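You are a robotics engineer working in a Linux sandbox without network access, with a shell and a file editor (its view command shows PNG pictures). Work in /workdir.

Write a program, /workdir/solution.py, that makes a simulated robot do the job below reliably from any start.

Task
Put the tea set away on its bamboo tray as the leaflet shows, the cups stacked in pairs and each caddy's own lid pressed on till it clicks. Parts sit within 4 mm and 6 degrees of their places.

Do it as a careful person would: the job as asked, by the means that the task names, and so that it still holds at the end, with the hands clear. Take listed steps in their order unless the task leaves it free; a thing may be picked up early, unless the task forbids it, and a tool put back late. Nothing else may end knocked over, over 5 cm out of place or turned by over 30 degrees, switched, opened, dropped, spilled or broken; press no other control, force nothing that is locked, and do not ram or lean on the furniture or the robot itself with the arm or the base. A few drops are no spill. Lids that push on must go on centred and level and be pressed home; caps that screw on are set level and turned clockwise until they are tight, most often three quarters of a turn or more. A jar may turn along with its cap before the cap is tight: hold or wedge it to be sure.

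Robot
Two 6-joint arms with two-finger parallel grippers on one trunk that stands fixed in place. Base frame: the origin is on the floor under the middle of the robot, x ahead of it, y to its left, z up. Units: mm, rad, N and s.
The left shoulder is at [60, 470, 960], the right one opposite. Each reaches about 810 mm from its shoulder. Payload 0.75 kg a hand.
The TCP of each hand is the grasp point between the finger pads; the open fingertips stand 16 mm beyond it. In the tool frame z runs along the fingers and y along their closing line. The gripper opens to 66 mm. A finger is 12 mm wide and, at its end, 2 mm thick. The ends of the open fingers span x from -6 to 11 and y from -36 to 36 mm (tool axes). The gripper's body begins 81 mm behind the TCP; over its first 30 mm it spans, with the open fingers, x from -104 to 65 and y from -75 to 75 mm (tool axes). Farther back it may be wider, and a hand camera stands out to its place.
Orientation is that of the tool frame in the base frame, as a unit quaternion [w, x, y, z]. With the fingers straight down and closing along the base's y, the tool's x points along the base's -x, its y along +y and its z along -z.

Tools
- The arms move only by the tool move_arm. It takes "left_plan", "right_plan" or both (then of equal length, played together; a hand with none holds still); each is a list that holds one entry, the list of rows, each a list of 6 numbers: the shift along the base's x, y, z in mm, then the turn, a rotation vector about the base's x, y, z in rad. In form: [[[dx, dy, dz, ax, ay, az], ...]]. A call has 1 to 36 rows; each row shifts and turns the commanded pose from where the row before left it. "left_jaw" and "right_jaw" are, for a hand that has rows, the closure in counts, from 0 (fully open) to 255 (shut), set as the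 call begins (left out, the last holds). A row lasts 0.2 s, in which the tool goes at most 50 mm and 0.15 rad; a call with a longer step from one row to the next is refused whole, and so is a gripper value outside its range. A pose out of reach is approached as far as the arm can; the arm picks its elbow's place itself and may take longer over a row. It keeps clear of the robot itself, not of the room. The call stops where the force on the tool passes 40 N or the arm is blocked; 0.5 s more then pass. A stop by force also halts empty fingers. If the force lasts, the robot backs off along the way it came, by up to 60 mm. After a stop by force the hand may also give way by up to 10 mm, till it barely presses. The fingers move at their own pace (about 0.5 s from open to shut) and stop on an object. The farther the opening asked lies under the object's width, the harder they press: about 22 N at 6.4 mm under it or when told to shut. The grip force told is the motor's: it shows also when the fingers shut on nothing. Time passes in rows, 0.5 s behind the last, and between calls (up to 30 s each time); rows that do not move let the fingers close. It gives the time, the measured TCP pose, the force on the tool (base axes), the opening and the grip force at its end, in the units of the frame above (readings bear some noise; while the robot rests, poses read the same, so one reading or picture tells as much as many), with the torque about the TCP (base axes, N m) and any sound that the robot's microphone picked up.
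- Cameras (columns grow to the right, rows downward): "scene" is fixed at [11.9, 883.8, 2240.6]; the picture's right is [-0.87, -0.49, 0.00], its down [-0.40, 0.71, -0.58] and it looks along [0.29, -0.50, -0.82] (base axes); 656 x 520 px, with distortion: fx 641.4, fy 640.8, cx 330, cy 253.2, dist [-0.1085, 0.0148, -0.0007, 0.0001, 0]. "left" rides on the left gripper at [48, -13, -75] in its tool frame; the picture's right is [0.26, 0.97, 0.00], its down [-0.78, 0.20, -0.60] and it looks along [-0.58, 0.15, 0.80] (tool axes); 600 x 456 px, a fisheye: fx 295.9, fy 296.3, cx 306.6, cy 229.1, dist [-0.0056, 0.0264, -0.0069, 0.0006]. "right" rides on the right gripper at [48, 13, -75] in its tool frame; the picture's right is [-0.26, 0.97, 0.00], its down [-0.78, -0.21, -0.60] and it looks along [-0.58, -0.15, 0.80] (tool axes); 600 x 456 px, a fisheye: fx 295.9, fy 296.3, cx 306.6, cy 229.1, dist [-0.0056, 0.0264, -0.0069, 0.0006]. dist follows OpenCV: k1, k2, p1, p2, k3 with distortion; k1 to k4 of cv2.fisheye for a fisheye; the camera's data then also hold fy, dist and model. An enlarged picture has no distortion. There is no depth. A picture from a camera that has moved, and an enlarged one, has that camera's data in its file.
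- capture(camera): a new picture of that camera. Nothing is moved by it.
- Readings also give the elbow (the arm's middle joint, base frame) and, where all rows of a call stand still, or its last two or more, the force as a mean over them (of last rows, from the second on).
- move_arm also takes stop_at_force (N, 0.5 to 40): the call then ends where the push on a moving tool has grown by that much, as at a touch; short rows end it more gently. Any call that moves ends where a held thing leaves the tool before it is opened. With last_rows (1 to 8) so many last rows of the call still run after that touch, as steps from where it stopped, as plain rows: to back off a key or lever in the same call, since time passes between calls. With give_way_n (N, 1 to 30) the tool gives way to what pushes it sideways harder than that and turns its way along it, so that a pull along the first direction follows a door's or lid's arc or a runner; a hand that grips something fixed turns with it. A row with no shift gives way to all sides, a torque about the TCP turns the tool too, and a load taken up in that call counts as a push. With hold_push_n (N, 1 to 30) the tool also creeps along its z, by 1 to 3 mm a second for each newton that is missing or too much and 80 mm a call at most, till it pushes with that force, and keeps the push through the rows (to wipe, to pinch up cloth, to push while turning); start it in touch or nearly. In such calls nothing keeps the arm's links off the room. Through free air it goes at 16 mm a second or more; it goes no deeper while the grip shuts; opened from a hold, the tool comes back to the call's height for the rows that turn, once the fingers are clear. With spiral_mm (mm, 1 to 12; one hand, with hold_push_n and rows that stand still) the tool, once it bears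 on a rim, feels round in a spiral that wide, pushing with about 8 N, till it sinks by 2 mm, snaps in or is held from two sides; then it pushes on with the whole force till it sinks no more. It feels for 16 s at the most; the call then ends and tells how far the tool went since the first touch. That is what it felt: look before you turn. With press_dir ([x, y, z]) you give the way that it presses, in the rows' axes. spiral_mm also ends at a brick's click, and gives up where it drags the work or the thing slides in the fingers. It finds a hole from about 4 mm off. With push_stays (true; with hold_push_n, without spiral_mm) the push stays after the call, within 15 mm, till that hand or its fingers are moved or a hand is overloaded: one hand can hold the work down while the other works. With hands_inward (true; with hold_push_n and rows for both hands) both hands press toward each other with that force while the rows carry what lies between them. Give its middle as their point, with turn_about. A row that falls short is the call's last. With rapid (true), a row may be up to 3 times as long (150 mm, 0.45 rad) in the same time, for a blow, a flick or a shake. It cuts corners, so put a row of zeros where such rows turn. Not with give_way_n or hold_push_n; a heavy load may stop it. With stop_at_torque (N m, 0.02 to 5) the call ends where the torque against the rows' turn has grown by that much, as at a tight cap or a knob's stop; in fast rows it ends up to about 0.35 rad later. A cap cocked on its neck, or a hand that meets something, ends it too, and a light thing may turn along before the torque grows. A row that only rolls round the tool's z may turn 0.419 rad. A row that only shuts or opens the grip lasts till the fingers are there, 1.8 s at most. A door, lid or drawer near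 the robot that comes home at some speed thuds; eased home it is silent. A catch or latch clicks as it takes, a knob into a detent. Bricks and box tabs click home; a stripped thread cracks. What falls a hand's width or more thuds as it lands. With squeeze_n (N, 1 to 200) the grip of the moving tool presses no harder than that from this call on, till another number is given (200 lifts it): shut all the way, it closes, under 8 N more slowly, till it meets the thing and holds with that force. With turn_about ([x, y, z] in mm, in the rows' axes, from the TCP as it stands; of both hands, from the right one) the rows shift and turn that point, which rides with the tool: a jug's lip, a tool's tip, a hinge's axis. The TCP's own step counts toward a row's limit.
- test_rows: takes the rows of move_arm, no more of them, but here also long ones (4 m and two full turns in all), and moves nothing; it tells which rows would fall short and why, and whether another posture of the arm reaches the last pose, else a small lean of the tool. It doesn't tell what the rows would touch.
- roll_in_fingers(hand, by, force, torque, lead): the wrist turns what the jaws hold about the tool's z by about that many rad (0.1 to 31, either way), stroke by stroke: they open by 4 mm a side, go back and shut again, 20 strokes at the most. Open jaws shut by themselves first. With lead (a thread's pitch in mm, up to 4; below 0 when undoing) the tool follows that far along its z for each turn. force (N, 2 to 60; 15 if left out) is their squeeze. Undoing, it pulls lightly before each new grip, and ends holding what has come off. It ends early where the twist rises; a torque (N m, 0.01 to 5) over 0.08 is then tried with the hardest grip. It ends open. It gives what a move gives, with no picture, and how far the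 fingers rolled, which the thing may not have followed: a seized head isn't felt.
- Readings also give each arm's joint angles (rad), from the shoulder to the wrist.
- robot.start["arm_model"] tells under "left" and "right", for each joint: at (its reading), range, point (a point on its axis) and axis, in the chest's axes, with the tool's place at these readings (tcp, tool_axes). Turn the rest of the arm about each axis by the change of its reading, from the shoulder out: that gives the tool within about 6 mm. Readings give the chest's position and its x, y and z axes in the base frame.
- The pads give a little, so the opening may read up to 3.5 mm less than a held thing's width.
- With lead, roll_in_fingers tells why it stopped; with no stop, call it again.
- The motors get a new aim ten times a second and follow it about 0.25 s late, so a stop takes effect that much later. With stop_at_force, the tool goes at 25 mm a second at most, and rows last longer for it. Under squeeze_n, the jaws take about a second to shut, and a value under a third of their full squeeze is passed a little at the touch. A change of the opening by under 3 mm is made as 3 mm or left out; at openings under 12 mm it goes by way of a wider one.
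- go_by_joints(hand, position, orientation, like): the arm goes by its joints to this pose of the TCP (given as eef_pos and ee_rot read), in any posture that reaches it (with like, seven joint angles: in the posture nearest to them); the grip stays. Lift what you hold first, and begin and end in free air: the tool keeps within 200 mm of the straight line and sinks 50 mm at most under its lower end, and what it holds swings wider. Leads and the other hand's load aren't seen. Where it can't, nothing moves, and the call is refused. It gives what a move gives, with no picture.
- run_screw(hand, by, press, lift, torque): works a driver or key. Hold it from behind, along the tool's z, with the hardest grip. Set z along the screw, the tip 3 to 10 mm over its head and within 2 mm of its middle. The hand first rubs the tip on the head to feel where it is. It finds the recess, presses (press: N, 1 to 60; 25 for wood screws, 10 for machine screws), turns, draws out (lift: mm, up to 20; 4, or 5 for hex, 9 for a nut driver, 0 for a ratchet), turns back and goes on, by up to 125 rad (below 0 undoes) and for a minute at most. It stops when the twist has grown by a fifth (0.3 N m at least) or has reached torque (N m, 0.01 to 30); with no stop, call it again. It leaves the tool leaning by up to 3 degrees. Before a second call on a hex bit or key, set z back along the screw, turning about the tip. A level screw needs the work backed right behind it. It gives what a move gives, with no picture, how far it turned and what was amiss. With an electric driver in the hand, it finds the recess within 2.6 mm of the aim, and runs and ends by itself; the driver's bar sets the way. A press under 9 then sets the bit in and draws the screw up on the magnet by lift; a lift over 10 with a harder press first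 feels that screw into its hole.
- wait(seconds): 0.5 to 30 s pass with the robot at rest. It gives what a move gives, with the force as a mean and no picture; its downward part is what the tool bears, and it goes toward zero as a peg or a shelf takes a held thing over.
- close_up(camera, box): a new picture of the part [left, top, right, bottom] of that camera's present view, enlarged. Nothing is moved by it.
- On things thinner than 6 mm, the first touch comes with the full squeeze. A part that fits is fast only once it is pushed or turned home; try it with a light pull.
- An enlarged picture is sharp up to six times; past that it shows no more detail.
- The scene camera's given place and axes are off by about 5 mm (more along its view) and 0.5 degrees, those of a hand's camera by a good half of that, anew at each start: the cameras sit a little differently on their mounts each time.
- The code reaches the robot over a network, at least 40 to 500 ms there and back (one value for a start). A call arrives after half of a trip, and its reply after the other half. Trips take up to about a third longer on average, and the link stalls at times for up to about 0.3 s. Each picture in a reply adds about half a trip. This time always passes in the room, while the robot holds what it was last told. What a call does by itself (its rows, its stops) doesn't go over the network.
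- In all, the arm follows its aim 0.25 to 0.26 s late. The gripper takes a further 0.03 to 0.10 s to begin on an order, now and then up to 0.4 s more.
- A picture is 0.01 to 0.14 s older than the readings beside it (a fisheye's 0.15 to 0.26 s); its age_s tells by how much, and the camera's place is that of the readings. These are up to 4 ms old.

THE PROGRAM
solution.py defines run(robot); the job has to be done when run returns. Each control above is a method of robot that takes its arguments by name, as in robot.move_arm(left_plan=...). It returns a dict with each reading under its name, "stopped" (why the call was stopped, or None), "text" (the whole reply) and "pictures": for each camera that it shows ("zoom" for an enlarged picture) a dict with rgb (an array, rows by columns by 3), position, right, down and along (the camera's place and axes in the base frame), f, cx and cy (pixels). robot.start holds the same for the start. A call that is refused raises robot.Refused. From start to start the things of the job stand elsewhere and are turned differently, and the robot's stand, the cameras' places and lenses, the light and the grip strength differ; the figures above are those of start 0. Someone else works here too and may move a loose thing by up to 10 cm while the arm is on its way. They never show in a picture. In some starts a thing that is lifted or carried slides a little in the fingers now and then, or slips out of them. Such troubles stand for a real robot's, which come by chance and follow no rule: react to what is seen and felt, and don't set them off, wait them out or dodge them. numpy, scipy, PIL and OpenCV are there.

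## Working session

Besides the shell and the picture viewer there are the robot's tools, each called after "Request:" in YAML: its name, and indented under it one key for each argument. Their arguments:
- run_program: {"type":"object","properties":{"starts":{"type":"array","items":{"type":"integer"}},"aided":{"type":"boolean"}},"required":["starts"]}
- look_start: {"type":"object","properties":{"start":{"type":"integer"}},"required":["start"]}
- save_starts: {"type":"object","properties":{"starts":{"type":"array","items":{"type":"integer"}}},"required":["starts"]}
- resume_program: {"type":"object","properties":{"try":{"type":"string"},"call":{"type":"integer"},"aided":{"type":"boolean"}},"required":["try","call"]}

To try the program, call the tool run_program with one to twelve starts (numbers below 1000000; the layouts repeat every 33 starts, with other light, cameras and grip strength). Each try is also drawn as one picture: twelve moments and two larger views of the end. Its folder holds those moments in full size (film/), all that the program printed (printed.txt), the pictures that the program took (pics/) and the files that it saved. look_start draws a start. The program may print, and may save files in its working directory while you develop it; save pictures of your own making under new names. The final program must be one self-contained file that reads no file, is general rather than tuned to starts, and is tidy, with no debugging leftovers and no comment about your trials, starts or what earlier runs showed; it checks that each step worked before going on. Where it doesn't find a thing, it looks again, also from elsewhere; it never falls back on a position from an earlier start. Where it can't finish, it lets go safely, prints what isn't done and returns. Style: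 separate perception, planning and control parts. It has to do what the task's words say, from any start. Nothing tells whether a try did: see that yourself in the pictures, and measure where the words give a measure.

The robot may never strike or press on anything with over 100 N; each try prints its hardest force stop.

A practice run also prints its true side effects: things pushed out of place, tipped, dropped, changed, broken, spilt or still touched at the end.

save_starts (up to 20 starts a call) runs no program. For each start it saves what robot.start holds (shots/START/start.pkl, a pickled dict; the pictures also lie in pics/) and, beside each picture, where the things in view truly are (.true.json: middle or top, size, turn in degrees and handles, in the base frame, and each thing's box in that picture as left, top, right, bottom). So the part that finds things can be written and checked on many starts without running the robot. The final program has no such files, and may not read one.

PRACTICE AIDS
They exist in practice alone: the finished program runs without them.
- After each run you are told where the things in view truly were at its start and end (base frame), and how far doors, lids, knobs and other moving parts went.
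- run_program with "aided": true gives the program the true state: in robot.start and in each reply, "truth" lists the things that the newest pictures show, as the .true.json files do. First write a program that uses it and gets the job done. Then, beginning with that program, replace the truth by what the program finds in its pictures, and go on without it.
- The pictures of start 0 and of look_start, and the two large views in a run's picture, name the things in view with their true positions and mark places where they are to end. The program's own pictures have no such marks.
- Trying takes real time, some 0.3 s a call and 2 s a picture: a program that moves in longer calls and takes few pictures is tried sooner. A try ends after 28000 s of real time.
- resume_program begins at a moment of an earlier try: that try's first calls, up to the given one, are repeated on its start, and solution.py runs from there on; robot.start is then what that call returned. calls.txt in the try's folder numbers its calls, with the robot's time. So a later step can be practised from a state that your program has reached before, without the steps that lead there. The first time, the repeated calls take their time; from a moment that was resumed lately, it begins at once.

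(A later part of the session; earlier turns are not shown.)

```bash
cd /workdir; cat src/00_head.py src/10_shapes.py
```

```text
"""Puts the tea set away on its bamboo tray in the order of the leaflet.

Units are mm, rad, N and s. A pose is a 4 x 4 matrix. The file has four parts:
shapes, perception, planning and control.
"""
import copy
import functools
import itertools
from dataclasses import dataclass, replace

import cv2
import numpy as np
from scipy import ndimage
from scipy.spatial import ConvexHull
from scipy.spatial.transform import Rotation

TABLE_Z = 740.0
DEG = np.pi / 180
UP = np.array([0.0, 0.0, 1.0])


# ---------------------------------------------------------------- geometry

def unit(v):
    v = np.asarray(v, float)
    return v / np.maximum(np.linalg.norm(v, axis=-1, keepdims=True), 1e-12)


def wrap(angle):
    return (angle + np.pi) % (2 * np.pi) - np.pi


def rotation(vector):
    return Rotation.from_rotvec(vector).as_matrix()


def rotation_vector(matrix):
    return Rotation.from_matrix(matrix).as_rotvec()


def make_pose(position=(0, 0, 0), axes=None):
    pose = np.tile(np.eye(4), (*np.shape(position)[:-1], 1, 1))
    pose[..., :3, 3] = position
    if axes is not None:
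        pose[..., :3, :3] = axes
    return pose


def upright(x, y, z, yaw=0.0):
    return make_pose((x, y, z), rotation(UP * yaw))


def inverse(pose):
    return make_pose(-pose[:3, :3].T @ pose[:3, 3], pose[:3, :3].T)


def apply(pose, points):
    """The points moved by a pose, or by each of an array of poses."""
    shift = pose[:3, 3] if pose.ndim == 2 else pose[..., None, :3, 3]
    return np.asarray(points, float) @ np.swapaxes(pose[..., :3, :3], -1, -2) + shift


def nudged(pose, step):
    """The pose shifted by step[:3] and turned about its own origin by step[3:]."""
    return make_pose(pose[:3, 3] + step[:3], rotation(step[3:]) @ pose[:3, :3])


def lifted(pose, height):
    return make_pose(UP * height) @ pose


def difference(pose, other):
    """The step that nudges other onto pose."""
    return np.r_[pose[:3, 3] - other[:3, 3], rotation_vector(pose[:3, :3] @ other[:3, :3].T)]


def carried(lever):
    """The matrix that turns a pose step into the step of a pose carried along at this lever."""
    matrix = np.eye(6)
    matrix[:3, 3:] = np.cross(np.eye(3), lever).T
    return matrix


def turn_between(a, b):
    """The smallest rotation that takes direction a to direction b."""
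    axis = np.cross(a, b)
    return rotation(unit(axis) * np.arctan2(np.linalg.norm(axis), np.dot(a, b)))


def yaw_of(pose):
    return np.arctan2(pose[1, 0] - pose[0, 1], pose[0, 0] + pose[1, 1])


def tilt_of(pose):
    return np.arccos(np.clip(pose[2, 2], -1, 1))


def levelled(pose, z=TABLE_Z):
    """The pose set upright at this height."""
    return upright(*pose[:2, 3], z, yaw_of(pose))


def spread(shift, turn):
    """A covariance of pose steps from the standard deviations of shift and turn."""
    return np.diag(np.r_[np.broadcast_to(shift, 3), np.broadcast_to(turn, 3)] ** 2)


# ------------------------------------------------------------------ shapes
# A solid can trace rays and list the curves that may show as edges. Colours
# are as seen beside cloth of the colour CLOTH; SHINY has no colour of its own.

CLOTH = (92, 117, 91)
SHINY = (np.nan,) * 3


def sampled_lines(starts, ends, step):
    points, tangents = [np.zeros((0, 3))], [np.zeros((0, 3))]
    for a, b in zip(starts, ends):
        count = max(1, round(np.linalg.norm(b - a) / step))
        points.append(a + (b - a) * ((np.arange(count) + 0.5) / count)[:, None])
        tangents.append(np.tile(unit(b - a), (count, 1)))
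    return np.vstack(points), np.vstack(tangents)


class Turned:
    """A solid of revolution from rows of radius, height and the colour of the face that follows."""

    def __init__(self, rows):
        self.profile = np.array([row[:2] for row in rows], float)
        self.colours = np.array([row[2] for row in rows[:-1]], float)

    def trace(self, eye, rays):
        (r0, z0), (dr, dz) = self.profile[:-1].T, np.diff(self.profile, axis=0).T
        k0, k1 = dz * r0 + (eye[2] - z0) * dr, rays[:, 2:] * dr
        a = dz ** 2 * (rays[:, :1] ** 2 + rays[:, 1:2] ** 2) - k1 ** 2
        b = dz ** 2 * (rays[:, :2] @ eye[:2])[:, None] - k0 * k1
        c = dz ** 2 * (eye[:2] @ eye[:2]) - k0 ** 2
        with np.errstate(invalid="ignore", divide="ignore"):
            root = np.where(dz == 0, 0.0, np.sqrt(b * b - a * c))
            depth = np.stack([(-b - root) / a, (-b + root) / a])
            r = np.hypot(eye[0] + depth * rays[:, :1], eye[1] + depth * rays[:, 1:2])
            z = eye[2] + depth * rays[:, 2:]
            along = ((r - r0) * dr + (z - z0) * dz) / (dr ** 2 + dz ** 2)
            off = np.abs((r - r0) * dz - (z - z0) * dr)
            depth = np.where((depth > 0) & (along >= 0) & (along <= 1) & (off < 0.05), depth, np.inf).min(0)
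        face = depth.argmin(1)
        return depth.min(1), face, self.colours[face]

    def curves(self, eye, step):
        points, tangents = [], []
        for r, z in self.profile[self.profile[:, 0] > 0]:
            angle = np.linspace(0, 2 * np.pi, max(6, round(2 * np.pi * r / step)), endpoint=False)
            points.append(np.c_[r * np.cos(angle), r * np.sin(angle), np.full_like(angle, z)])
            tangents.append(np.c_[-np.sin(angle), np.cos(angle), np.zeros_like(angle)])
        starts, ends = [], []
        for (r0, z0), (r1, z1) in zip(self.profile[:-1], self.profile[1:]):
            if z1 > z0:
                cosine = (r0 - (r1 - r0) * (z0 - eye[2]) / (z1 - z0)) / max(np.hypot(*eye[:2]), 1e-6)
                for side in (1, -1) if abs(cosine) < 1 else ():
                    angle = np.arctan2(eye[1], eye[0]) + side * np.arccos(cosine)
                    starts.append(np.array([r0 * np.cos(angle), r0 * np.sin(angle), z0]))
                    ends.append(np.array([r1 * np.cos(angle), r1 * np.sin(angle), z1]))
        line_points, line_tangents = sampled_lines(starts, ends, step)
        return np.vstack(points + [line_points]), np.vstack(tangents + [line_tangents])


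class Block:
    """The convex hull of some corners; faces that look up have the first colour."""

    def __init__(self, corners, top, side):
        corners = np.array(corners, float)
        hull = ConvexHull(corners)
        self.planes, face = np.unique(hull.equations.round(4), axis=0, return_inverse=True)
        self.colours = np.where(self.planes[:, 2:3] > 0.9, top, side).astype(float)
        creases = {tuple(sorted(np.delete(hull.simplices[i], k))) for i in range(len(face)) for k in range(3)
                   if face[i] != face[hull.neighbors[i, k]]}
        self.creases = corners[np.array(sorted(creases))]

    def trace(self, eye, rays):
        slope = rays @ self.planes[:, :3].T
        depth = -(self.planes[:, :3] @ eye + self.planes[:, 3]) / np.where(slope == 0, 1e-12, slope)
        entry = np.where(slope < 0, depth, -np.inf)
        first, face = entry.max(1), entry.argmax(1)
        hit = (first > 0) & (first < np.where(slope >= 0, depth, np.inf).min(1))
        return np.where(hit, first, np.inf), face, self.colours[face]

    def curves(self, eye, step):
        return sampled_lines(self.creases[:, 0], self.creases[:, 1], step)


class Board(Block):
    """A block with round recesses in its top, each given as (x, y, Turned)."""

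    def __init__(self, corners, top, side, recesses):
        super().__init__(corners, top, side)
        self.recesses = [(np.array([x, y, 0.0]), solid) for x, y, solid in recesses]

    def trace(self, eye, rays):
        depth, face, colour = super().trace(eye, rays)
        on_top = np.isfinite(depth) & (self.planes[face, 2] > 0.9)
        spot = eye + rays * np.where(on_top, depth, 0)[:, None]
        for centre, solid in self.recesses:
            inside = on_top & (np.hypot(*(spot - centre)[:, :2].T) < solid.profile[-1, 0] - 0.01)
            if inside.any():
                depth[inside], inner, colour[inside] = solid.trace(eye - centre, rays[inside])
                face[inside] = inner + len(self.planes)
        return depth, face, colour

    def curves(self, eye, step):
        found = [super().curves(eye, step)]
        for centre, solid in self.recesses:
            points, tangents = solid.curves(eye - centre, step)
            found.append((points + centre, tangents))
        return np.vstack([f[0] for f in found]), np.vstack([f[1] for f in found])


def box_corners(xs, ys, zs):
    return list(itertools.product(xs, ys, zs))


def tube(path, radius, colour, end):
    """Cylinders along a path of (x, z) points, each with its pose; the face at the path's end has its own colour."""
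    path = np.array([(x, 0, z) for x, z in path], float)
    solids = []
    for a, b in zip(path[:-1], path[1:]):
        length, cap = np.linalg.norm(b - a) + 0.5, end if (b == path[-1]).all() else colour
        rows = [(0, -0.5, colour), (radius, -0.5, colour), (radius, length, cap), (0, length, None)]
        solids.append((Turned(rows), make_pose(a, turn_between(UP, unit(b - a)))))
    return solids


@dataclass(eq=False)
class Shape:
    """Solids with their poses; the origin is the middle of the underside."""
    solids: list
    radius: float
    height: float
    rim: tuple = ()         # the height and the radii of the circles by which it is found
    grip: tuple = ()        # how far down the fingers reach on it, its width there and their opening beforehand
    posts: list = None      # upright cylinders that hold all of it, each as x, radius and top
    reach: float = 0.0      # how far it extends from its axis with whatever stands out
    lip: float = 0.0        # how far the rim is drawn out along x
    directed: bool = False  # whether its turn about the axis shows
    glossy: bool = False    # whether its faces mirror their surroundings

    def __post_init__(self):
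        self.reach = self.reach or self.radius
        self.posts = [(0, self.radius, self.height)] if self.posts is None else self.posts

    def drawn_out(self, points):
        angle = np.arctan2(points[:, 1], points[:, 0])
        rise = np.clip((points[:, 2] - self.height + 12) / 12, 0, 1)
        bulge = self.lip * rise ** 2 * np.exp(-(angle / LIP_WIDTH) ** 2)
        return points + bulge[:, None] * np.c_[np.cos(angle), np.sin(angle), np.zeros_like(angle)]


def turned_shape(rows, extra=(), **more):
    solid = Turned(rows)
    return Shape([(solid, np.eye(4)), *extra], *solid.profile.max(0), **more)


CLAY, CLAY_TOP, CLAY_INSIDE = (68, 49, 38), (116, 80, 68), (34, 15, 10)
CHINA, CHINA_TOP, CHINA_INSIDE = (104, 112, 102), (188, 193, 182), (105, 107, 99)
BAMBOO, BAMBOO_SIDE, BAMBOO_FLOOR = (179, 142, 83), (72, 55, 26), (140, 105, 58)
LACQUER = {"green": ((26, 55, 32), (45, 96, 63)), "red": ((80, 29, 19), (150, 47, 41))}
LIP_WIDTH = 0.31

POT = turned_shape(
    [(0, 0, CLAY_TOP), (27, 0, CLAY), (29.1, 2.5, CLAY), (29.1, 35, CLAY), (27.1, 41, CLAY), (24.4, 45, CLAY),
     (24.4, 50, CLAY_TOP), (21.2, 50, CLAY_INSIDE), (21.2, 4, CLAY_INSIDE), (0, 4, None)],
    tube([(-26, 41.3), (-42.3, 41.3), (-46.8, 38.7), (-48.7, 32.5), (-46.8, 26.3), (-42.3, 23.7), (-28, 23.7)], 2.9, CLAY, CLAY)
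    + tube([(28, 27), (41.8, 36), (46.6, 46)], 3.9, CLAY, CLAY_TOP),
    rim=(50, 21.2, 24.4), grip=(23, 58, 66), reach=53, directed=True,
    posts=[(0, 29, 42), (0, 25, 50), (-34, 5, 45), (-41, 5, 45), (-48, 5, 43), (33, 6, 38), (40, 5, 46), (46, 5, 52)])
PITCHER = turned_shape(
    [(0, 0, CHINA_TOP), (24.5, 0, CHINA), (27, 3, CHINA), (27, 48, CHINA), (26, 55, CHINA), (27.2, 62, CHINA_TOP),
     (24, 62, CHINA_INSIDE), (23.4, 4, CHINA_INSIDE), (0, 4, None)], rim=(62, 24, 27.2), grip=(36, 54, 66), posts=[(0, 27, 62), (24, 9, 62)], reach=33, lip=5, directed=True)
INFUSER = turned_shape(
    [(0, 0, SHINY), (17, 0, SHINY), (20.2, 4, SHINY), (20.2, 31.3, SHINY), (24, 31.3, SHINY), (24, 39, SHINY),
     (17.4, 39, SHINY), (17.4, 2.5, SHINY), (0, 2.5, None)], rim=(39, 17.4, 24), grip=(31.5, 48, 62))
POT_LID = turned_shape(
    [(0, 0, CLAY_TOP), (16.2, 0, CLAY), (16.2, 7, CLAY_TOP), (24, 7, CLAY), (24, 9.5, CLAY_TOP), (5, 13, CLAY),
     (5, 16, CLAY), (8, 17, CLAY), (8, 25, CLAY), (7, 26, CLAY), (0, 26, None)], rim=(9, 24), grip=(14.5, 16, 34), posts=[(0, 24, 11), (0, 8, 26)])
CUP = turned_shape(
    [(0, 0, CHINA_TOP), (17.5, 0, CHINA_INSIDE), (18.8, 2, CHINA_INSIDE), (18.8, 8, CHINA_TOP), (23, 9, CHINA),
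     (23, 24.8, (35, 50, 70)), (23, 27.8, CHINA), (23, 32, CHINA_TOP), (20, 32, CHINA_INSIDE),
     (20, 10, CHINA_INSIDE), (0, 4, None)], rim=(32, 20, 23), grip=(19, 46, 60))
CADDY = {name: turned_shape(
    [(0, 0, top), (21, 0, side), (22, 1, side), (22, 49.7, top), (18.5, 49.7, SHINY), (18.5, 61.8, SHINY),
     (17.4, 61.8, SHINY), (17.4, 2, SHINY), (0, 2, None)], rim=(62, 18), grip=(34, 44, 58), glossy=True) for name, (side, top) in LACQUER.items()}
CADDY_LID = {name: turned_shape(
    [(0, 13, top), (19.5, 13, side), (19.5, 0, top), (22.1, 0, side), (22.1, 14.7, np.mean([side, top], 0)),
     (21.1, 16.2, top), (0, 16.2, None)], rim=(15, 22), grip=(4, 44.6, 58)) for name, (side, top) in LACQUER.items()}

# Toppled, these two are better held elsewhere: the pot by its neck, clear of handle and spout, and its lid by the edge.
OTHER_GRIPS = {POT: [replace(POT, grip=(45.5, 48.8, 60))], POT_LID: [replace(POT_LID, grip=(5, 48, 62))]}
STRANGER = Shape([], 45, 70)    # stands for something unknown

TRAY_TOP, RECESS_FLOOR = 26.0, 10.0
PLAY = 1.5      # how far a seated part can be from the middle of its seat
RECESSES = {"pot": (-55.1, 38.1, 30.3), "pitcher": (65.1, 38, 28.3), "outer cup": (-90.9, -44.1, 24.3),
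            "inner cup": (-27.9, -44.1, 24.3), "green caddy": (33.1, -44.1, 23.3), "red caddy": (93.3, -44.1, 23.3)}
FELT = {"green caddy": (40, 100, 66), "red caddy": (130, 40, 42)}


@dataclass
class Seat:
    """Where the leaflet puts a part: in its recess, or on another part."""
    shape: Shape
    base: str = None            # the part that it stands on
    rise: float = RECESS_FLOOR  # the height of its underside over that of the base or the tray
    depth: float = TRAY_TOP - RECESS_FLOOR  # how far it sinks in
    yaw: float = 0.0
    pressed: bool = False


STEPS = [{"pot": Seat(POT), "pitcher": Seat(PITCHER, yaw=np.pi)},
         {"infuser": Seat(INFUSER, "pot", 19.5, 30.5)},
         {"pot lid": Seat(POT_LID, "infuser", 33.5, 6)},
         {f"{place} cup": Seat(CUP, depth=8) for place in ("outer", "inner")},
         {f"{place} top cup": Seat(CUP, f"{place} cup", 24, 8) for place in ("outer", "inner")},
         {f"{name} caddy": Seat(CADDY[name]) for name in LACQUER},
         {f"{name} lid": Seat(CADDY_LID[name], f"{name} caddy", 50, 12, pressed=True) for name in LACQUER}]
SEATS = {name: seat for step in STEPS for name, seat in step.items()}
PARTS = {name: seat.shape for name, seat in SEATS.items()}


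def recess(name):
    x, y, r = RECESSES[name]
    return x, y, Turned([(0, RECESS_FLOOR, FELT.get(name, BAMBOO_FLOOR)), (r, RECESS_FLOOR, BAMBOO_SIDE),
                         (r, TRAY_TOP - 1, BAMBOO), (r + 1, TRAY_TOP, None)])


TRAY_HALF = np.array([127.15, 82.05])
TRAY = Shape([(Board(box_corners(*np.outer(TRAY_HALF, (-1, 1)), (0, TRAY_TOP)), BAMBOO, BAMBOO_SIDE,
                     [recess(name) for name in RECESSES]), np.eye(4))], 152, TRAY_TOP, posts=[], directed=True)

# Cross-sections of a finger: z in the tool frame, its span in x, and its span in y beyond half the opening.
FINGER_SECTIONS = [(16, -2.5, 8.5, 0, 1.5), (0, -8, 12.5, 1.3, 7.5), (-16, -13, 17, 3, 15),
                   (-36, -20, 23, 4.5, 24), (-44, -23, 29, 5, 26), (-58, -26, 30, 6, 27), (-77, -18, 22, 8, 27)]
PINCH = np.array([3.0, 0.0, 10.0])      # the point between the fingertips, in the tool frame, that a part's axis meets
FINGERTIP = np.array([8.0, 0.0, 16.0])  # the corner of the shut fingers that touches first
DARK = (35, 35, 35)
FINGER = {side: Shape([(Block([(x, side * y, z) for z, x0, x1, y0, y1 in FINGER_SECTIONS
                               for x in (x0, x1) for y in (y0, y1)], DARK, DARK), np.eye(4))], 100, 0)
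          for side in (1, -1)}


@dataclass(eq=False)
class Body:
    shape: Shape
    pose: np.ndarray
    name: str = ""

    @property
    def position(self):
        return self.pose[:3, 3]

    def at(self, pose):
        return Body(self.shape, pose, self.name)


def top_of(body):
    """The height of the body's highest point, however it is tilted."""
    rising = body.pose[2, 2]
    return body.position[2] + max(rising, 0) * body.shape.height + np.sqrt(max(1 - rising ** 2, 0)) * body.shape.radius


def middle_of(body):
    return apply(body.pose, UP * body.shape.height / 2)


def stands(body):
    """Whether the body stands upright on the table."""
    return tilt_of(body.pose) < 10 * DEG and body.position[2] < TABLE_Z + 8


def resting(shape, spot, axes):
    """The pose with these axes, or an array of them, in which the shape rests on a spot with its middle over it."""
    rising, half = np.abs(axes[..., 2:, 2]), shape.height / 2
    middle = spot + UP * (rising * half + np.sqrt(np.maximum(1 - rising ** 2, 0)) * shape.radius)
    return make_pose(middle - half * axes[..., 2], axes)


def finger_bodies(tool, opening):
    return [Body(FINGER[side], tool @ make_pose((0, side * opening / 2, 0)), "finger") for side in (1, -1)]
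```

```bash
cd /workdir; cat src/15_kin.py src/20_vision.py
```

```text
# -------------------------------------------------------------------- arms
# Joints are counted the same way on both arms: waist, shoulder, elbow, forearm roll, wrist pitch, wrist roll.

HANDS = ("left", "right")
SHOULDER = {"left": np.array([60.0, 470.0, 960.0]), "right": np.array([60.0, -470.0, 960.0])}
UPPER_ARM, UPPER_ARM_BEND, FOREARM, WRIST = 305.8, 0.196, 300.0, 199.7
WIDEST = 66.0   # opening of the fingers


def about(axis, angle):
    """Rotations about the axis with this index, by one angle or an array of them."""
    first, second = (axis + 1) % 3, (axis + 2) % 3
    matrix = np.zeros((*np.shape(angle), 3, 3))
    matrix[..., axis, axis] = 1
    matrix[..., first, first] = matrix[..., second, second] = np.cos(angle)
    matrix[..., second, first], matrix[..., first, second] = np.sin(angle), -np.sin(angle)
    return matrix


def about_y(angle):
    return about(1, angle)


def about_z(angle):
    return about(2, angle)


def hand_axes(heading, lean):
    """Tool axes with a level closing line and the fingers leaning from straight down toward the heading."""
    return about_z(heading) @ about_y(np.pi - lean)


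def heading_of(tool):
    return np.arctan2(-tool[..., 0, 1], tool[..., 1, 1])


def lean_of(tool):
    return np.arctan2(-tool[..., 2, 0], -tool[..., 2, 2])


def arm_chain(hand, q):
    """The tool pose, and a point on each joint's axis with that axis."""
    waist = about_z(q[0])
    elbow = SHOULDER[hand] + UPPER_ARM * (waist @ about_y(q[1] + UPPER_ARM_BEND))[:, 2]
    forearm = waist @ about_y(q[1] + q[2]) @ about_z(q[3])
    wrist = elbow + FOREARM * forearm[:, 2]
    axes = forearm @ about_y(q[4]) @ about_z(q[5])
    points = np.array([SHOULDER[hand], SHOULDER[hand], elbow, wrist, wrist, wrist])
    directions = np.array([UP, waist[:, 1], waist[:, 1], forearm[:, 2], forearm[:, 1], axes[:, 2]])
    return make_pose(wrist + WRIST * axes[:, 2], axes), points, directions


def tool_at(hand, q):
    return arm_chain(hand, q)[0]


def joint_motions(hand, q, point):
    """The pose step at a point on the tool for a unit turn of each joint: 6 by 6."""
    _, points, directions = arm_chain(hand, q)
    return np.c_[np.cross(directions, point - points), directions].T


def droop(hand, q):
    """How far the arm's weight draws each joint from its command."""
    tool, points, directions = arm_chain(hand, q)
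    weights = np.array([points[2], points[3], points[3] + 100 * tool[:3, 2] + 22 * tool[:3, 0]])
    levers = np.einsum("jwi,ji->jw", np.cross(weights - points[:, None], -UP), directions)
    return (levers * [[0, 0, 0], [60, 18, 0], [0, 3, 17], [0, 0, 12], [0, 0, 77], [0, 0, 0]]).sum(1) * 1e-6


def joints_for(hand, tool):
    """Joints, elbow up, that give a tool pose or an array of them; out of reach they stretch toward it."""
    x, y, z = np.moveaxis(tool[..., :3, 3] - WRIST * tool[..., :3, 2] - SHOULDER[hand], -1, 0)
    span = np.minimum(np.sqrt(x * x + y * y + z * z), UPPER_ARM + FOREARM - 1e-3)
    at_shoulder = np.arccos(np.clip((UPPER_ARM ** 2 + span ** 2 - FOREARM ** 2) / (2 * UPPER_ARM * span), -1, 1))
    at_elbow = np.arccos(np.clip((span ** 2 - UPPER_ARM ** 2 - FOREARM ** 2) / (2 * UPPER_ARM * FOREARM), -1, 1))
    waist, shoulder = np.arctan2(y, x), np.arctan2(np.hypot(x, y), z) - at_shoulder - UPPER_ARM_BEND
    elbow = at_elbow + UPPER_ARM_BEND
    rest = about_y(-shoulder - elbow) @ about_z(-waist) @ tool[..., :3, :3]
    return np.stack([waist, shoulder, elbow, np.arctan2(rest[..., 1, 2], rest[..., 0, 2]),
                     np.arccos(np.clip(rest[..., 2, 2], -1, 1)), np.arctan2(rest[..., 2, 1], -rest[..., 2, 0])], -1)


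class ArmModel:
    """How an arm truly stands at given joint readings.

    Its values are the joints' offsets, the shift and tilt of its stand, and those of the camera on its mount.
    """
    SPREAD = np.repeat([0.05, 0.05, 6.0, 0.007, 3.5, 0.006], 3)

    def __init__(self, hand, mount):
        self.hand, self.told_mount = hand, mount
        self.set(np.zeros(18))

    def set(self, values):
        self.values, self.offsets = values, values[:6]
        self.stand = nudged(make_pose(SHOULDER[self.hand]), values[6:12]) @ make_pose(-SHOULDER[self.hand])
        self.mount = nudged(self.told_mount, values[12:])

    def tool(self, q):
        return self.stand @ tool_at(self.hand, q + self.offsets)

    def camera(self, q):
        return self.tool(q) @ self.mount

    def joints(self, tool):
        return joints_for(self.hand, inverse(self.stand) @ tool) - self.offsets

    def leeway(self, tool):
        """By how much the joints keep clear of their stops, of full stretch and of a straight wrist; negative if not."""
        q = self.joints(tool)
        low = [-2.0, -1.5, UPPER_ARM_BEND + max(0.22, 0.2 - self.offsets[2]), -1.7, 0.14, -2.85]
        return (np.minimum(q - low, [2.0, 1.205, 2.8, 1.7, 2.1, 2.85] - q) * [1, 1.5, 0.5, 1, 0.5, 1]).min(-1)

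    def camera_gradient(self, q):
        """How the camera's pose changes with the values: 6 by 18."""
        tool = self.tool(q)
        eye = apply(tool, self.mount[:3, 3])
        return np.hstack([joint_motions(self.hand, q + self.offsets, eye), carried(eye - SHOULDER[self.hand]),
                          np.kron(np.eye(2), tool[:3, :3])])
# -------------------------------------------------------------- perception

def sample(image, pixels):
    """Bilinear samples at an array of pixel positions."""
    flat = pixels.reshape(-1, 2).astype(np.float32)
    padded = np.vstack([flat, np.zeros((1024 - len(flat) % 1024, 2), np.float32)]).reshape(-1, 1024, 2)
    values = cv2.remap(image, padded, None, cv2.INTER_LINEAR, borderMode=cv2.BORDER_REPLICATE)
    return values.reshape(-1, *image.shape[2:])[:len(flat)].reshape(*pixels.shape[:-1], *image.shape[2:])


def balance(rgb):
    """The gains that set a picture's brightness and colour cast so that the cloth has the colour CLOTH."""
    colours = cv2.GaussianBlur(np.float32(rgb), (0, 0), 1.5)[::4, ::4].reshape(-1, 3)
    red, green, blue = colours.T
    cloth = (green > 45) & (green > 1.1 * red) & (green > 1.08 * blue) & (green < 1.6 * red)
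    return np.float32(CLOTH / np.median(colours[cloth], axis=0) if cloth.sum() > 300 else 1)


class Picture:
    """A picture of a hand's fisheye camera, with the arm's joints and the grip's opening when it was taken."""

    def __init__(self, data, model, q, opening):
        self.rgb, self.gains = data["rgb"], balance(data["rgb"])
        self.size = np.array(self.rgb.shape[1::-1])
        self.focal = np.array([data["f"], data["fy"]])
        self.centre = np.array([data["cx"], data["cy"]])
        self.distortion = [*data["dist"][::-1], 1]
        self.model, self.q, self.opening = model, q, opening
        self.place()

    def place(self, pose=None):
        """Puts the camera at a pose, or else where the arm's model has it."""
        self.pose = self.model.camera(self.q) if pose is None else pose
        self.eye = self.pose[:3, 3]
        self.tool = self.pose @ inverse(self.model.mount)
        self.fingers = finger_bodies(self.tool, self.opening)

    @functools.lru_cache(maxsize=8)
    def blurred(self, sigma):
        return cv2.GaussianBlur(self.rgb * self.gains, (0, 0), sigma)

    def _radius(self, angle):
        return angle * np.polyval(self.distortion, angle ** 2)

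    def project(self, points):
        local = (points - self.eye) @ self.pose[:3, :3]
        off_axis = np.maximum(np.hypot(local[..., 0], local[..., 1]), 1e-9)
        scale = self._radius(np.minimum(np.arctan2(off_axis, local[..., 2]), 1.6)) / off_axis
        return local[..., :2] * scale[..., None] * self.focal + self.centre

    def rays(self, pixels):
        plane = (pixels - self.centre) / self.focal
        angles = np.linspace(0, 1.4, 700)
        angle = np.interp(np.linalg.norm(plane, axis=-1), self._radius(angles), angles)[..., None]
        return np.concatenate([unit(plane) * np.sin(angle), np.cos(angle)], -1) @ self.pose[:3, :3].T

    def shows(self, pixels):
        u, v = pixels[..., 0], pixels[..., 1]
        return ((u > 4) & (u < self.size[0] - 5) & (v > 4) & (v < 0.88 * self.size[1])
                & (np.hypot(u - self.centre[0], v - self.centre[1]) < 1.04 * self.focal[0]))

    def gradient(self, points):
        """How the pixels of points change with their position: points by 2 by 3."""
        return np.stack([(self.project(points + d) - self.project(points - d)) / 0.1 for d in np.eye(3) * 0.05], -1)

    def pixels_per_mm(self, point):
        return self.focal[0] / np.linalg.norm(point - self.eye)

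    def look_at(self, points, behind=(), sigma=0.7):
        """The colours at points, and whether they are in view past the fingers and the bodies given."""
        coarse = np.mgrid[:self.size[1]:4, :self.size[0]:4][::-1].transpose(1, 2, 0)
        owner = trace([*self.fingers, *behind], self.eye, self.rays(coarse).reshape(-1, 3))[1]
        covered = cv2.dilate(np.float32(owner >= 0).reshape(coarse.shape[:2]), np.ones((3, 3)))
        pixels = self.project(points)
        return sample(self.blurred(sigma), pixels), self.shows(pixels) & (sample(covered, pixels / 4) < 0.3)


def trace(bodies, eye, rays):
    """Depth, body index, face and colour that the rays meet; the cloth has the index -1."""
    depth, owner, face = np.full(len(rays), np.inf), np.full(len(rays), -1), np.zeros(len(rays), int)
    colour = np.tile(np.array(CLOTH, float), (len(rays), 1))
    for index, body in enumerate(bodies):
        half = body.shape.height / 2
        middle = apply(body.pose, UP * half) - eye
        near = np.flatnonzero(middle @ middle - (rays @ middle) ** 2 < (body.shape.reach + 1) ** 2 + half ** 2)
        for number, (solid, pose) in enumerate(body.shape.solids if len(near) else ()):
            pose = body.pose @ pose
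            d, f, c = solid.trace(apply(inverse(pose), eye), rays[near] @ pose[:3, :3])
            closer = d < depth[near]
            hit = near[closer]
            depth[hit], owner[hit], face[hit], colour[hit] = d[closer], index, f[closer] + 100 * number, c[closer]
    return depth, owner, face, colour


@dataclass
class Edges:
    """Points on edges that should show, with the edges' directions and the colour step across each."""
    points: np.ndarray
    tangents: np.ndarray
    contrast: np.ndarray

    def __len__(self):
        return len(self.points)

    def __getitem__(self, which):
        return Edges(self.points[which], self.tangents[which], self.contrast[which])

    def moved(self, motion):
        return Edges(apply(motion, self.points), self.tangents @ motion[:3, :3].T, self.contrast)

    def in_picture(self, picture):
        """Their pixels and normals."""
        pixels = picture.project(self.points)
        along = unit(picture.project(self.points + 0.05 * self.tangents) - pixels)
        return pixels, along[:, ::-1] * [1, -1]

    def response(self, steps):
        """Colour steps (points by any by 3) measured against the expected ones, in grey levels."""
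        signed = np.einsum("n...c,nc->n...", steps, unit(np.nan_to_num(self.contrast)))
        shiny = np.isnan(self.contrast[:, 0])
        signed[shiny] = np.linalg.norm(steps[shiny], axis=-1) - 5
        return signed

    def strength(self):
        """The response at which an edge counts as clearly there."""
        return np.clip(0.25 * np.nan_to_num(np.linalg.norm(self.contrast, axis=1), nan=90), 9, 25)


def joined(many):
    return Edges(*(np.vstack([getattr(edges, name) for edges in many]) for name in ("points", "tangents", "contrast")))


def body_edges(picture, body, others, spacing):
    step = max(0.8, spacing / picture.pixels_per_mm(body.position))
    found = []
    for solid, pose in body.shape.solids:
        points, tangents = solid.curves(apply(inverse(body.pose @ pose), picture.eye), step)
        found.append(Edges(points, tangents, np.zeros_like(points)).moved(body.pose @ pose))
    edges = joined(found)
    edges = edges[picture.shows(picture.project(edges.points))]
    if not len(edges):
        return edges
    pixels, normals = edges.in_picture(picture)
    offsets = np.array([-2.5, -0.15, 0.15, 2.5])[:, None, None]
    rays = picture.rays(pixels + offsets * normals).reshape(-1, 3)
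    traced = trace([body, *picture.fingers, *others], picture.eye, rays)
    depth, owner, face, colour = (t.reshape(4, len(edges), *t.shape[1:]) for t in traced)
    distance = np.linalg.norm(edges.points - picture.eye, axis=1)
    on_body = ((owner[1:3] == 0) & (np.abs(depth[1:3] - distance) < 4)).any(0)
    edges.contrast = colour[2] - colour[1]
    sideways = abs(body.pose[2, 2]) < 0.8     # the faces' colours hold only where the light falls along the axis
    outline = (owner[1] != owner[2]) | (np.abs(np.diff(np.minimum(depth[1:3], 1e4), axis=0)[0]) > 4)
    faint = ((owner[1] == owner[2]) & (face[1] == face[2])) | (np.linalg.norm(edges.contrast, axis=1) < 20)
    faint &= ~(sideways & outline)
    on_finger = (owner == 1) | (owner == 2)
    edges.contrast[on_finger[1:3].any(0) | body.shape.glossy & (owner[1:3] == 0).all(0) | sideways] = np.nan
    edges = edges[on_body & ~faint & ~(on_finger & (depth < distance)).any(0)]
    if body.shape.lip:
        own = edges.moved(inverse(body.pose))
        points = body.shape.drawn_out(own.points)
        tangents = unit(body.shape.drawn_out(own.points + 0.05 * own.tangents) - points)
        edges = Edges(points, tangents, own.contrast).moved(body.pose)
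    return edges


def visible_edges(picture, bodies, others, spacing=4.0):
    return joined([body_edges(picture, body, [b for b in [*bodies, *others] if b is not body], spacing)
                   for body in bodies])


def edge_scores(picture, edges, pixels, normals, sigma):
    """Per edge point and trial, how well an edge shows there: -1 to 1. Pixels are points by trials by 2."""
    image, across = picture.blurred(sigma), 1.2 * max(sigma, 1.0) * normals[:, None]
    response = edges.response(sample(image, pixels + across) - sample(image, pixels - across))
    return np.tanh(response / (edges.strength()[:, None] * max(1.0, sigma ** 0.5))) * picture.shows(pixels)


def pose_gradient(picture, points, origin):
    """How the pixels of points change with a step of the pose that carries them: points by 2 by 6."""
    shift = picture.gradient(points)
    return np.concatenate([shift, np.cross((points - origin)[:, None], shift)], -1)


def search(picture, edges, origin, covariance, trials=1200):
    """A few different pose steps about origin that lay the edges well on the picture's, from coarse to fine."""
    random = np.random.default_rng(1)
    edges = edges[random.permutation(len(edges))[:160]]
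    pixels, normals = edges.in_picture(picture)
    root = np.linalg.cholesky(covariance + 1e-12 * np.eye(6))
    motion = pose_gradient(picture, edges.points, origin) @ root
    gains, modes = np.linalg.eigh(np.einsum("nia,nib->ab", motion, motion) / len(motion))
    gains = np.sqrt(np.maximum(gains, 1e-12))
    best, width = np.zeros((1, 6)), np.ones(6)
    for sigma in (5.0, 3.0, 1.8, 1.0):
        if sigma > 1.0 and sigma > 0.4 * gains.max():
            continue
        steps = best[random.integers(len(best), size=trials)] + (random.normal(size=(trials, 6)) * width) @ modes.T
        steps[:len(best)] = best
        moved = pixels[:, None] + (motion @ steps.T).transpose(0, 2, 1)
        score = edge_scores(picture, edges, moved, normals, sigma).mean(0) - 0.004 * (steps ** 2).sum(1)
        best = []
        for _ in range(12):
            best.append(steps[score.argmax()])
            score[np.linalg.norm((steps - best[-1]) @ modes * gains, axis=1) < 0.9 * sigma] -= 2
        best, width = np.array(best), np.minimum(0.7 * sigma / gains, 0.6)
    return best[:4] @ root.T


def nearest_edges(picture, edges, pixels, normals, window):
    """For each point the offset along its normal to the likeliest edge, and how clear that is (0 to 1)."""
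    offsets = np.arange(-window - 1.5, window + 1.51, 0.5)
    colours = sample(picture.blurred(0.7), pixels[:, None] + offsets[:, None] * normals[:, None])
    response, offsets = edges.response(colours[:, 4:] - colours[:, :-4]), offsets[2:-2]
    left, middle, right = response[:, :-2], response[:, 1:-1], response[:, 2:]
    clear = np.where((middle >= left) & (middle > right), np.maximum(middle, 0) / edges.strength()[:, None], 0)
    pick = (np.sqrt(clear) * np.exp(-0.7 * (offsets[1:-1] / window) ** 2)).argmax(1)
    row = np.arange(len(pick))
    left, middle, right, clear = left[row, pick], middle[row, pick], right[row, pick], clear[row, pick]
    fine = 0.25 * (left - right) / np.minimum(left - 2 * middle + right, -1e-6)
    return offsets[1:-1][pick] + np.clip(fine, -0.25, 0.25), np.clip(2 * clear - 0.7, 0, 1)


@dataclass
class Fit:
    pose: np.ndarray
    covariance: np.ndarray
    support: float = 0.0    # the share of the expected edge points that were found
    count: int = 0          # how many were expected


EDGE_NOISE = 1.2


def refine(picture, outline, pose, prior, belief, windows):
    """Draws an outline, given in its own frame, onto the nearest edges within ever narrower windows."""
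    for window in windows:
        edges = outline.moved(pose)
        pixels, normals = edges.in_picture(picture)
        miss, clear = nearest_edges(picture, edges, pixels, normals, window)
        rows = np.einsum("ni,nij->nj", normals, pose_gradient(picture, edges.points, pose[:3, 3]))
        step, pull = np.zeros(6), belief @ difference(prior, pose)
        for scale in np.array([0.6, 0.4, 0.3, 0.3]) * window:
            trust = clear / (1 + ((miss - rows @ step) / scale) ** 2) ** 2 / EDGE_NOISE ** 2
            information = belief + (rows.T * trust) @ rows
            step = np.linalg.solve(information, pull + rows.T @ (trust * miss))
        pose = nudged(pose, step)
    return Fit(pose, np.linalg.inv(information), np.mean((np.abs(miss - rows @ step) < 1.1) * clear), len(edges))


def fit_pose(picture, bodies, others, covariance, wide=True):
    """Fits the pose of the first body to the picture's edges; the rest of the bodies move along with it."""
    prior, belief = bodies[0].pose, np.linalg.inv(covariance + spread(0.01, 0.001))

    def worth(fit):
        step = difference(fit.pose, prior)
        return fit.support - 0.003 * step @ belief @ step

    fit = Fit(prior, covariance)
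    for windows in ((4, 3, 2), (3, 2, 2)) if wide else ((4, 3), (2, 2)):
        moved = [body.at(fit.pose @ inverse(prior) @ body.pose) for body in bodies]
        edges, starts = visible_edges(picture, moved, others), [fit.pose]
        if len(edges) < 12:
            return Fit(prior, covariance)
        if wide and not fit.count:
            starts += [nudged(prior, step) for step in search(picture, edges, prior[:3, 3], covariance)]
        outline = edges.moved(inverse(fit.pose))
        fit = max((refine(picture, outline, start, prior, belief, windows) for start in starts), key=worth)
    return fit
```

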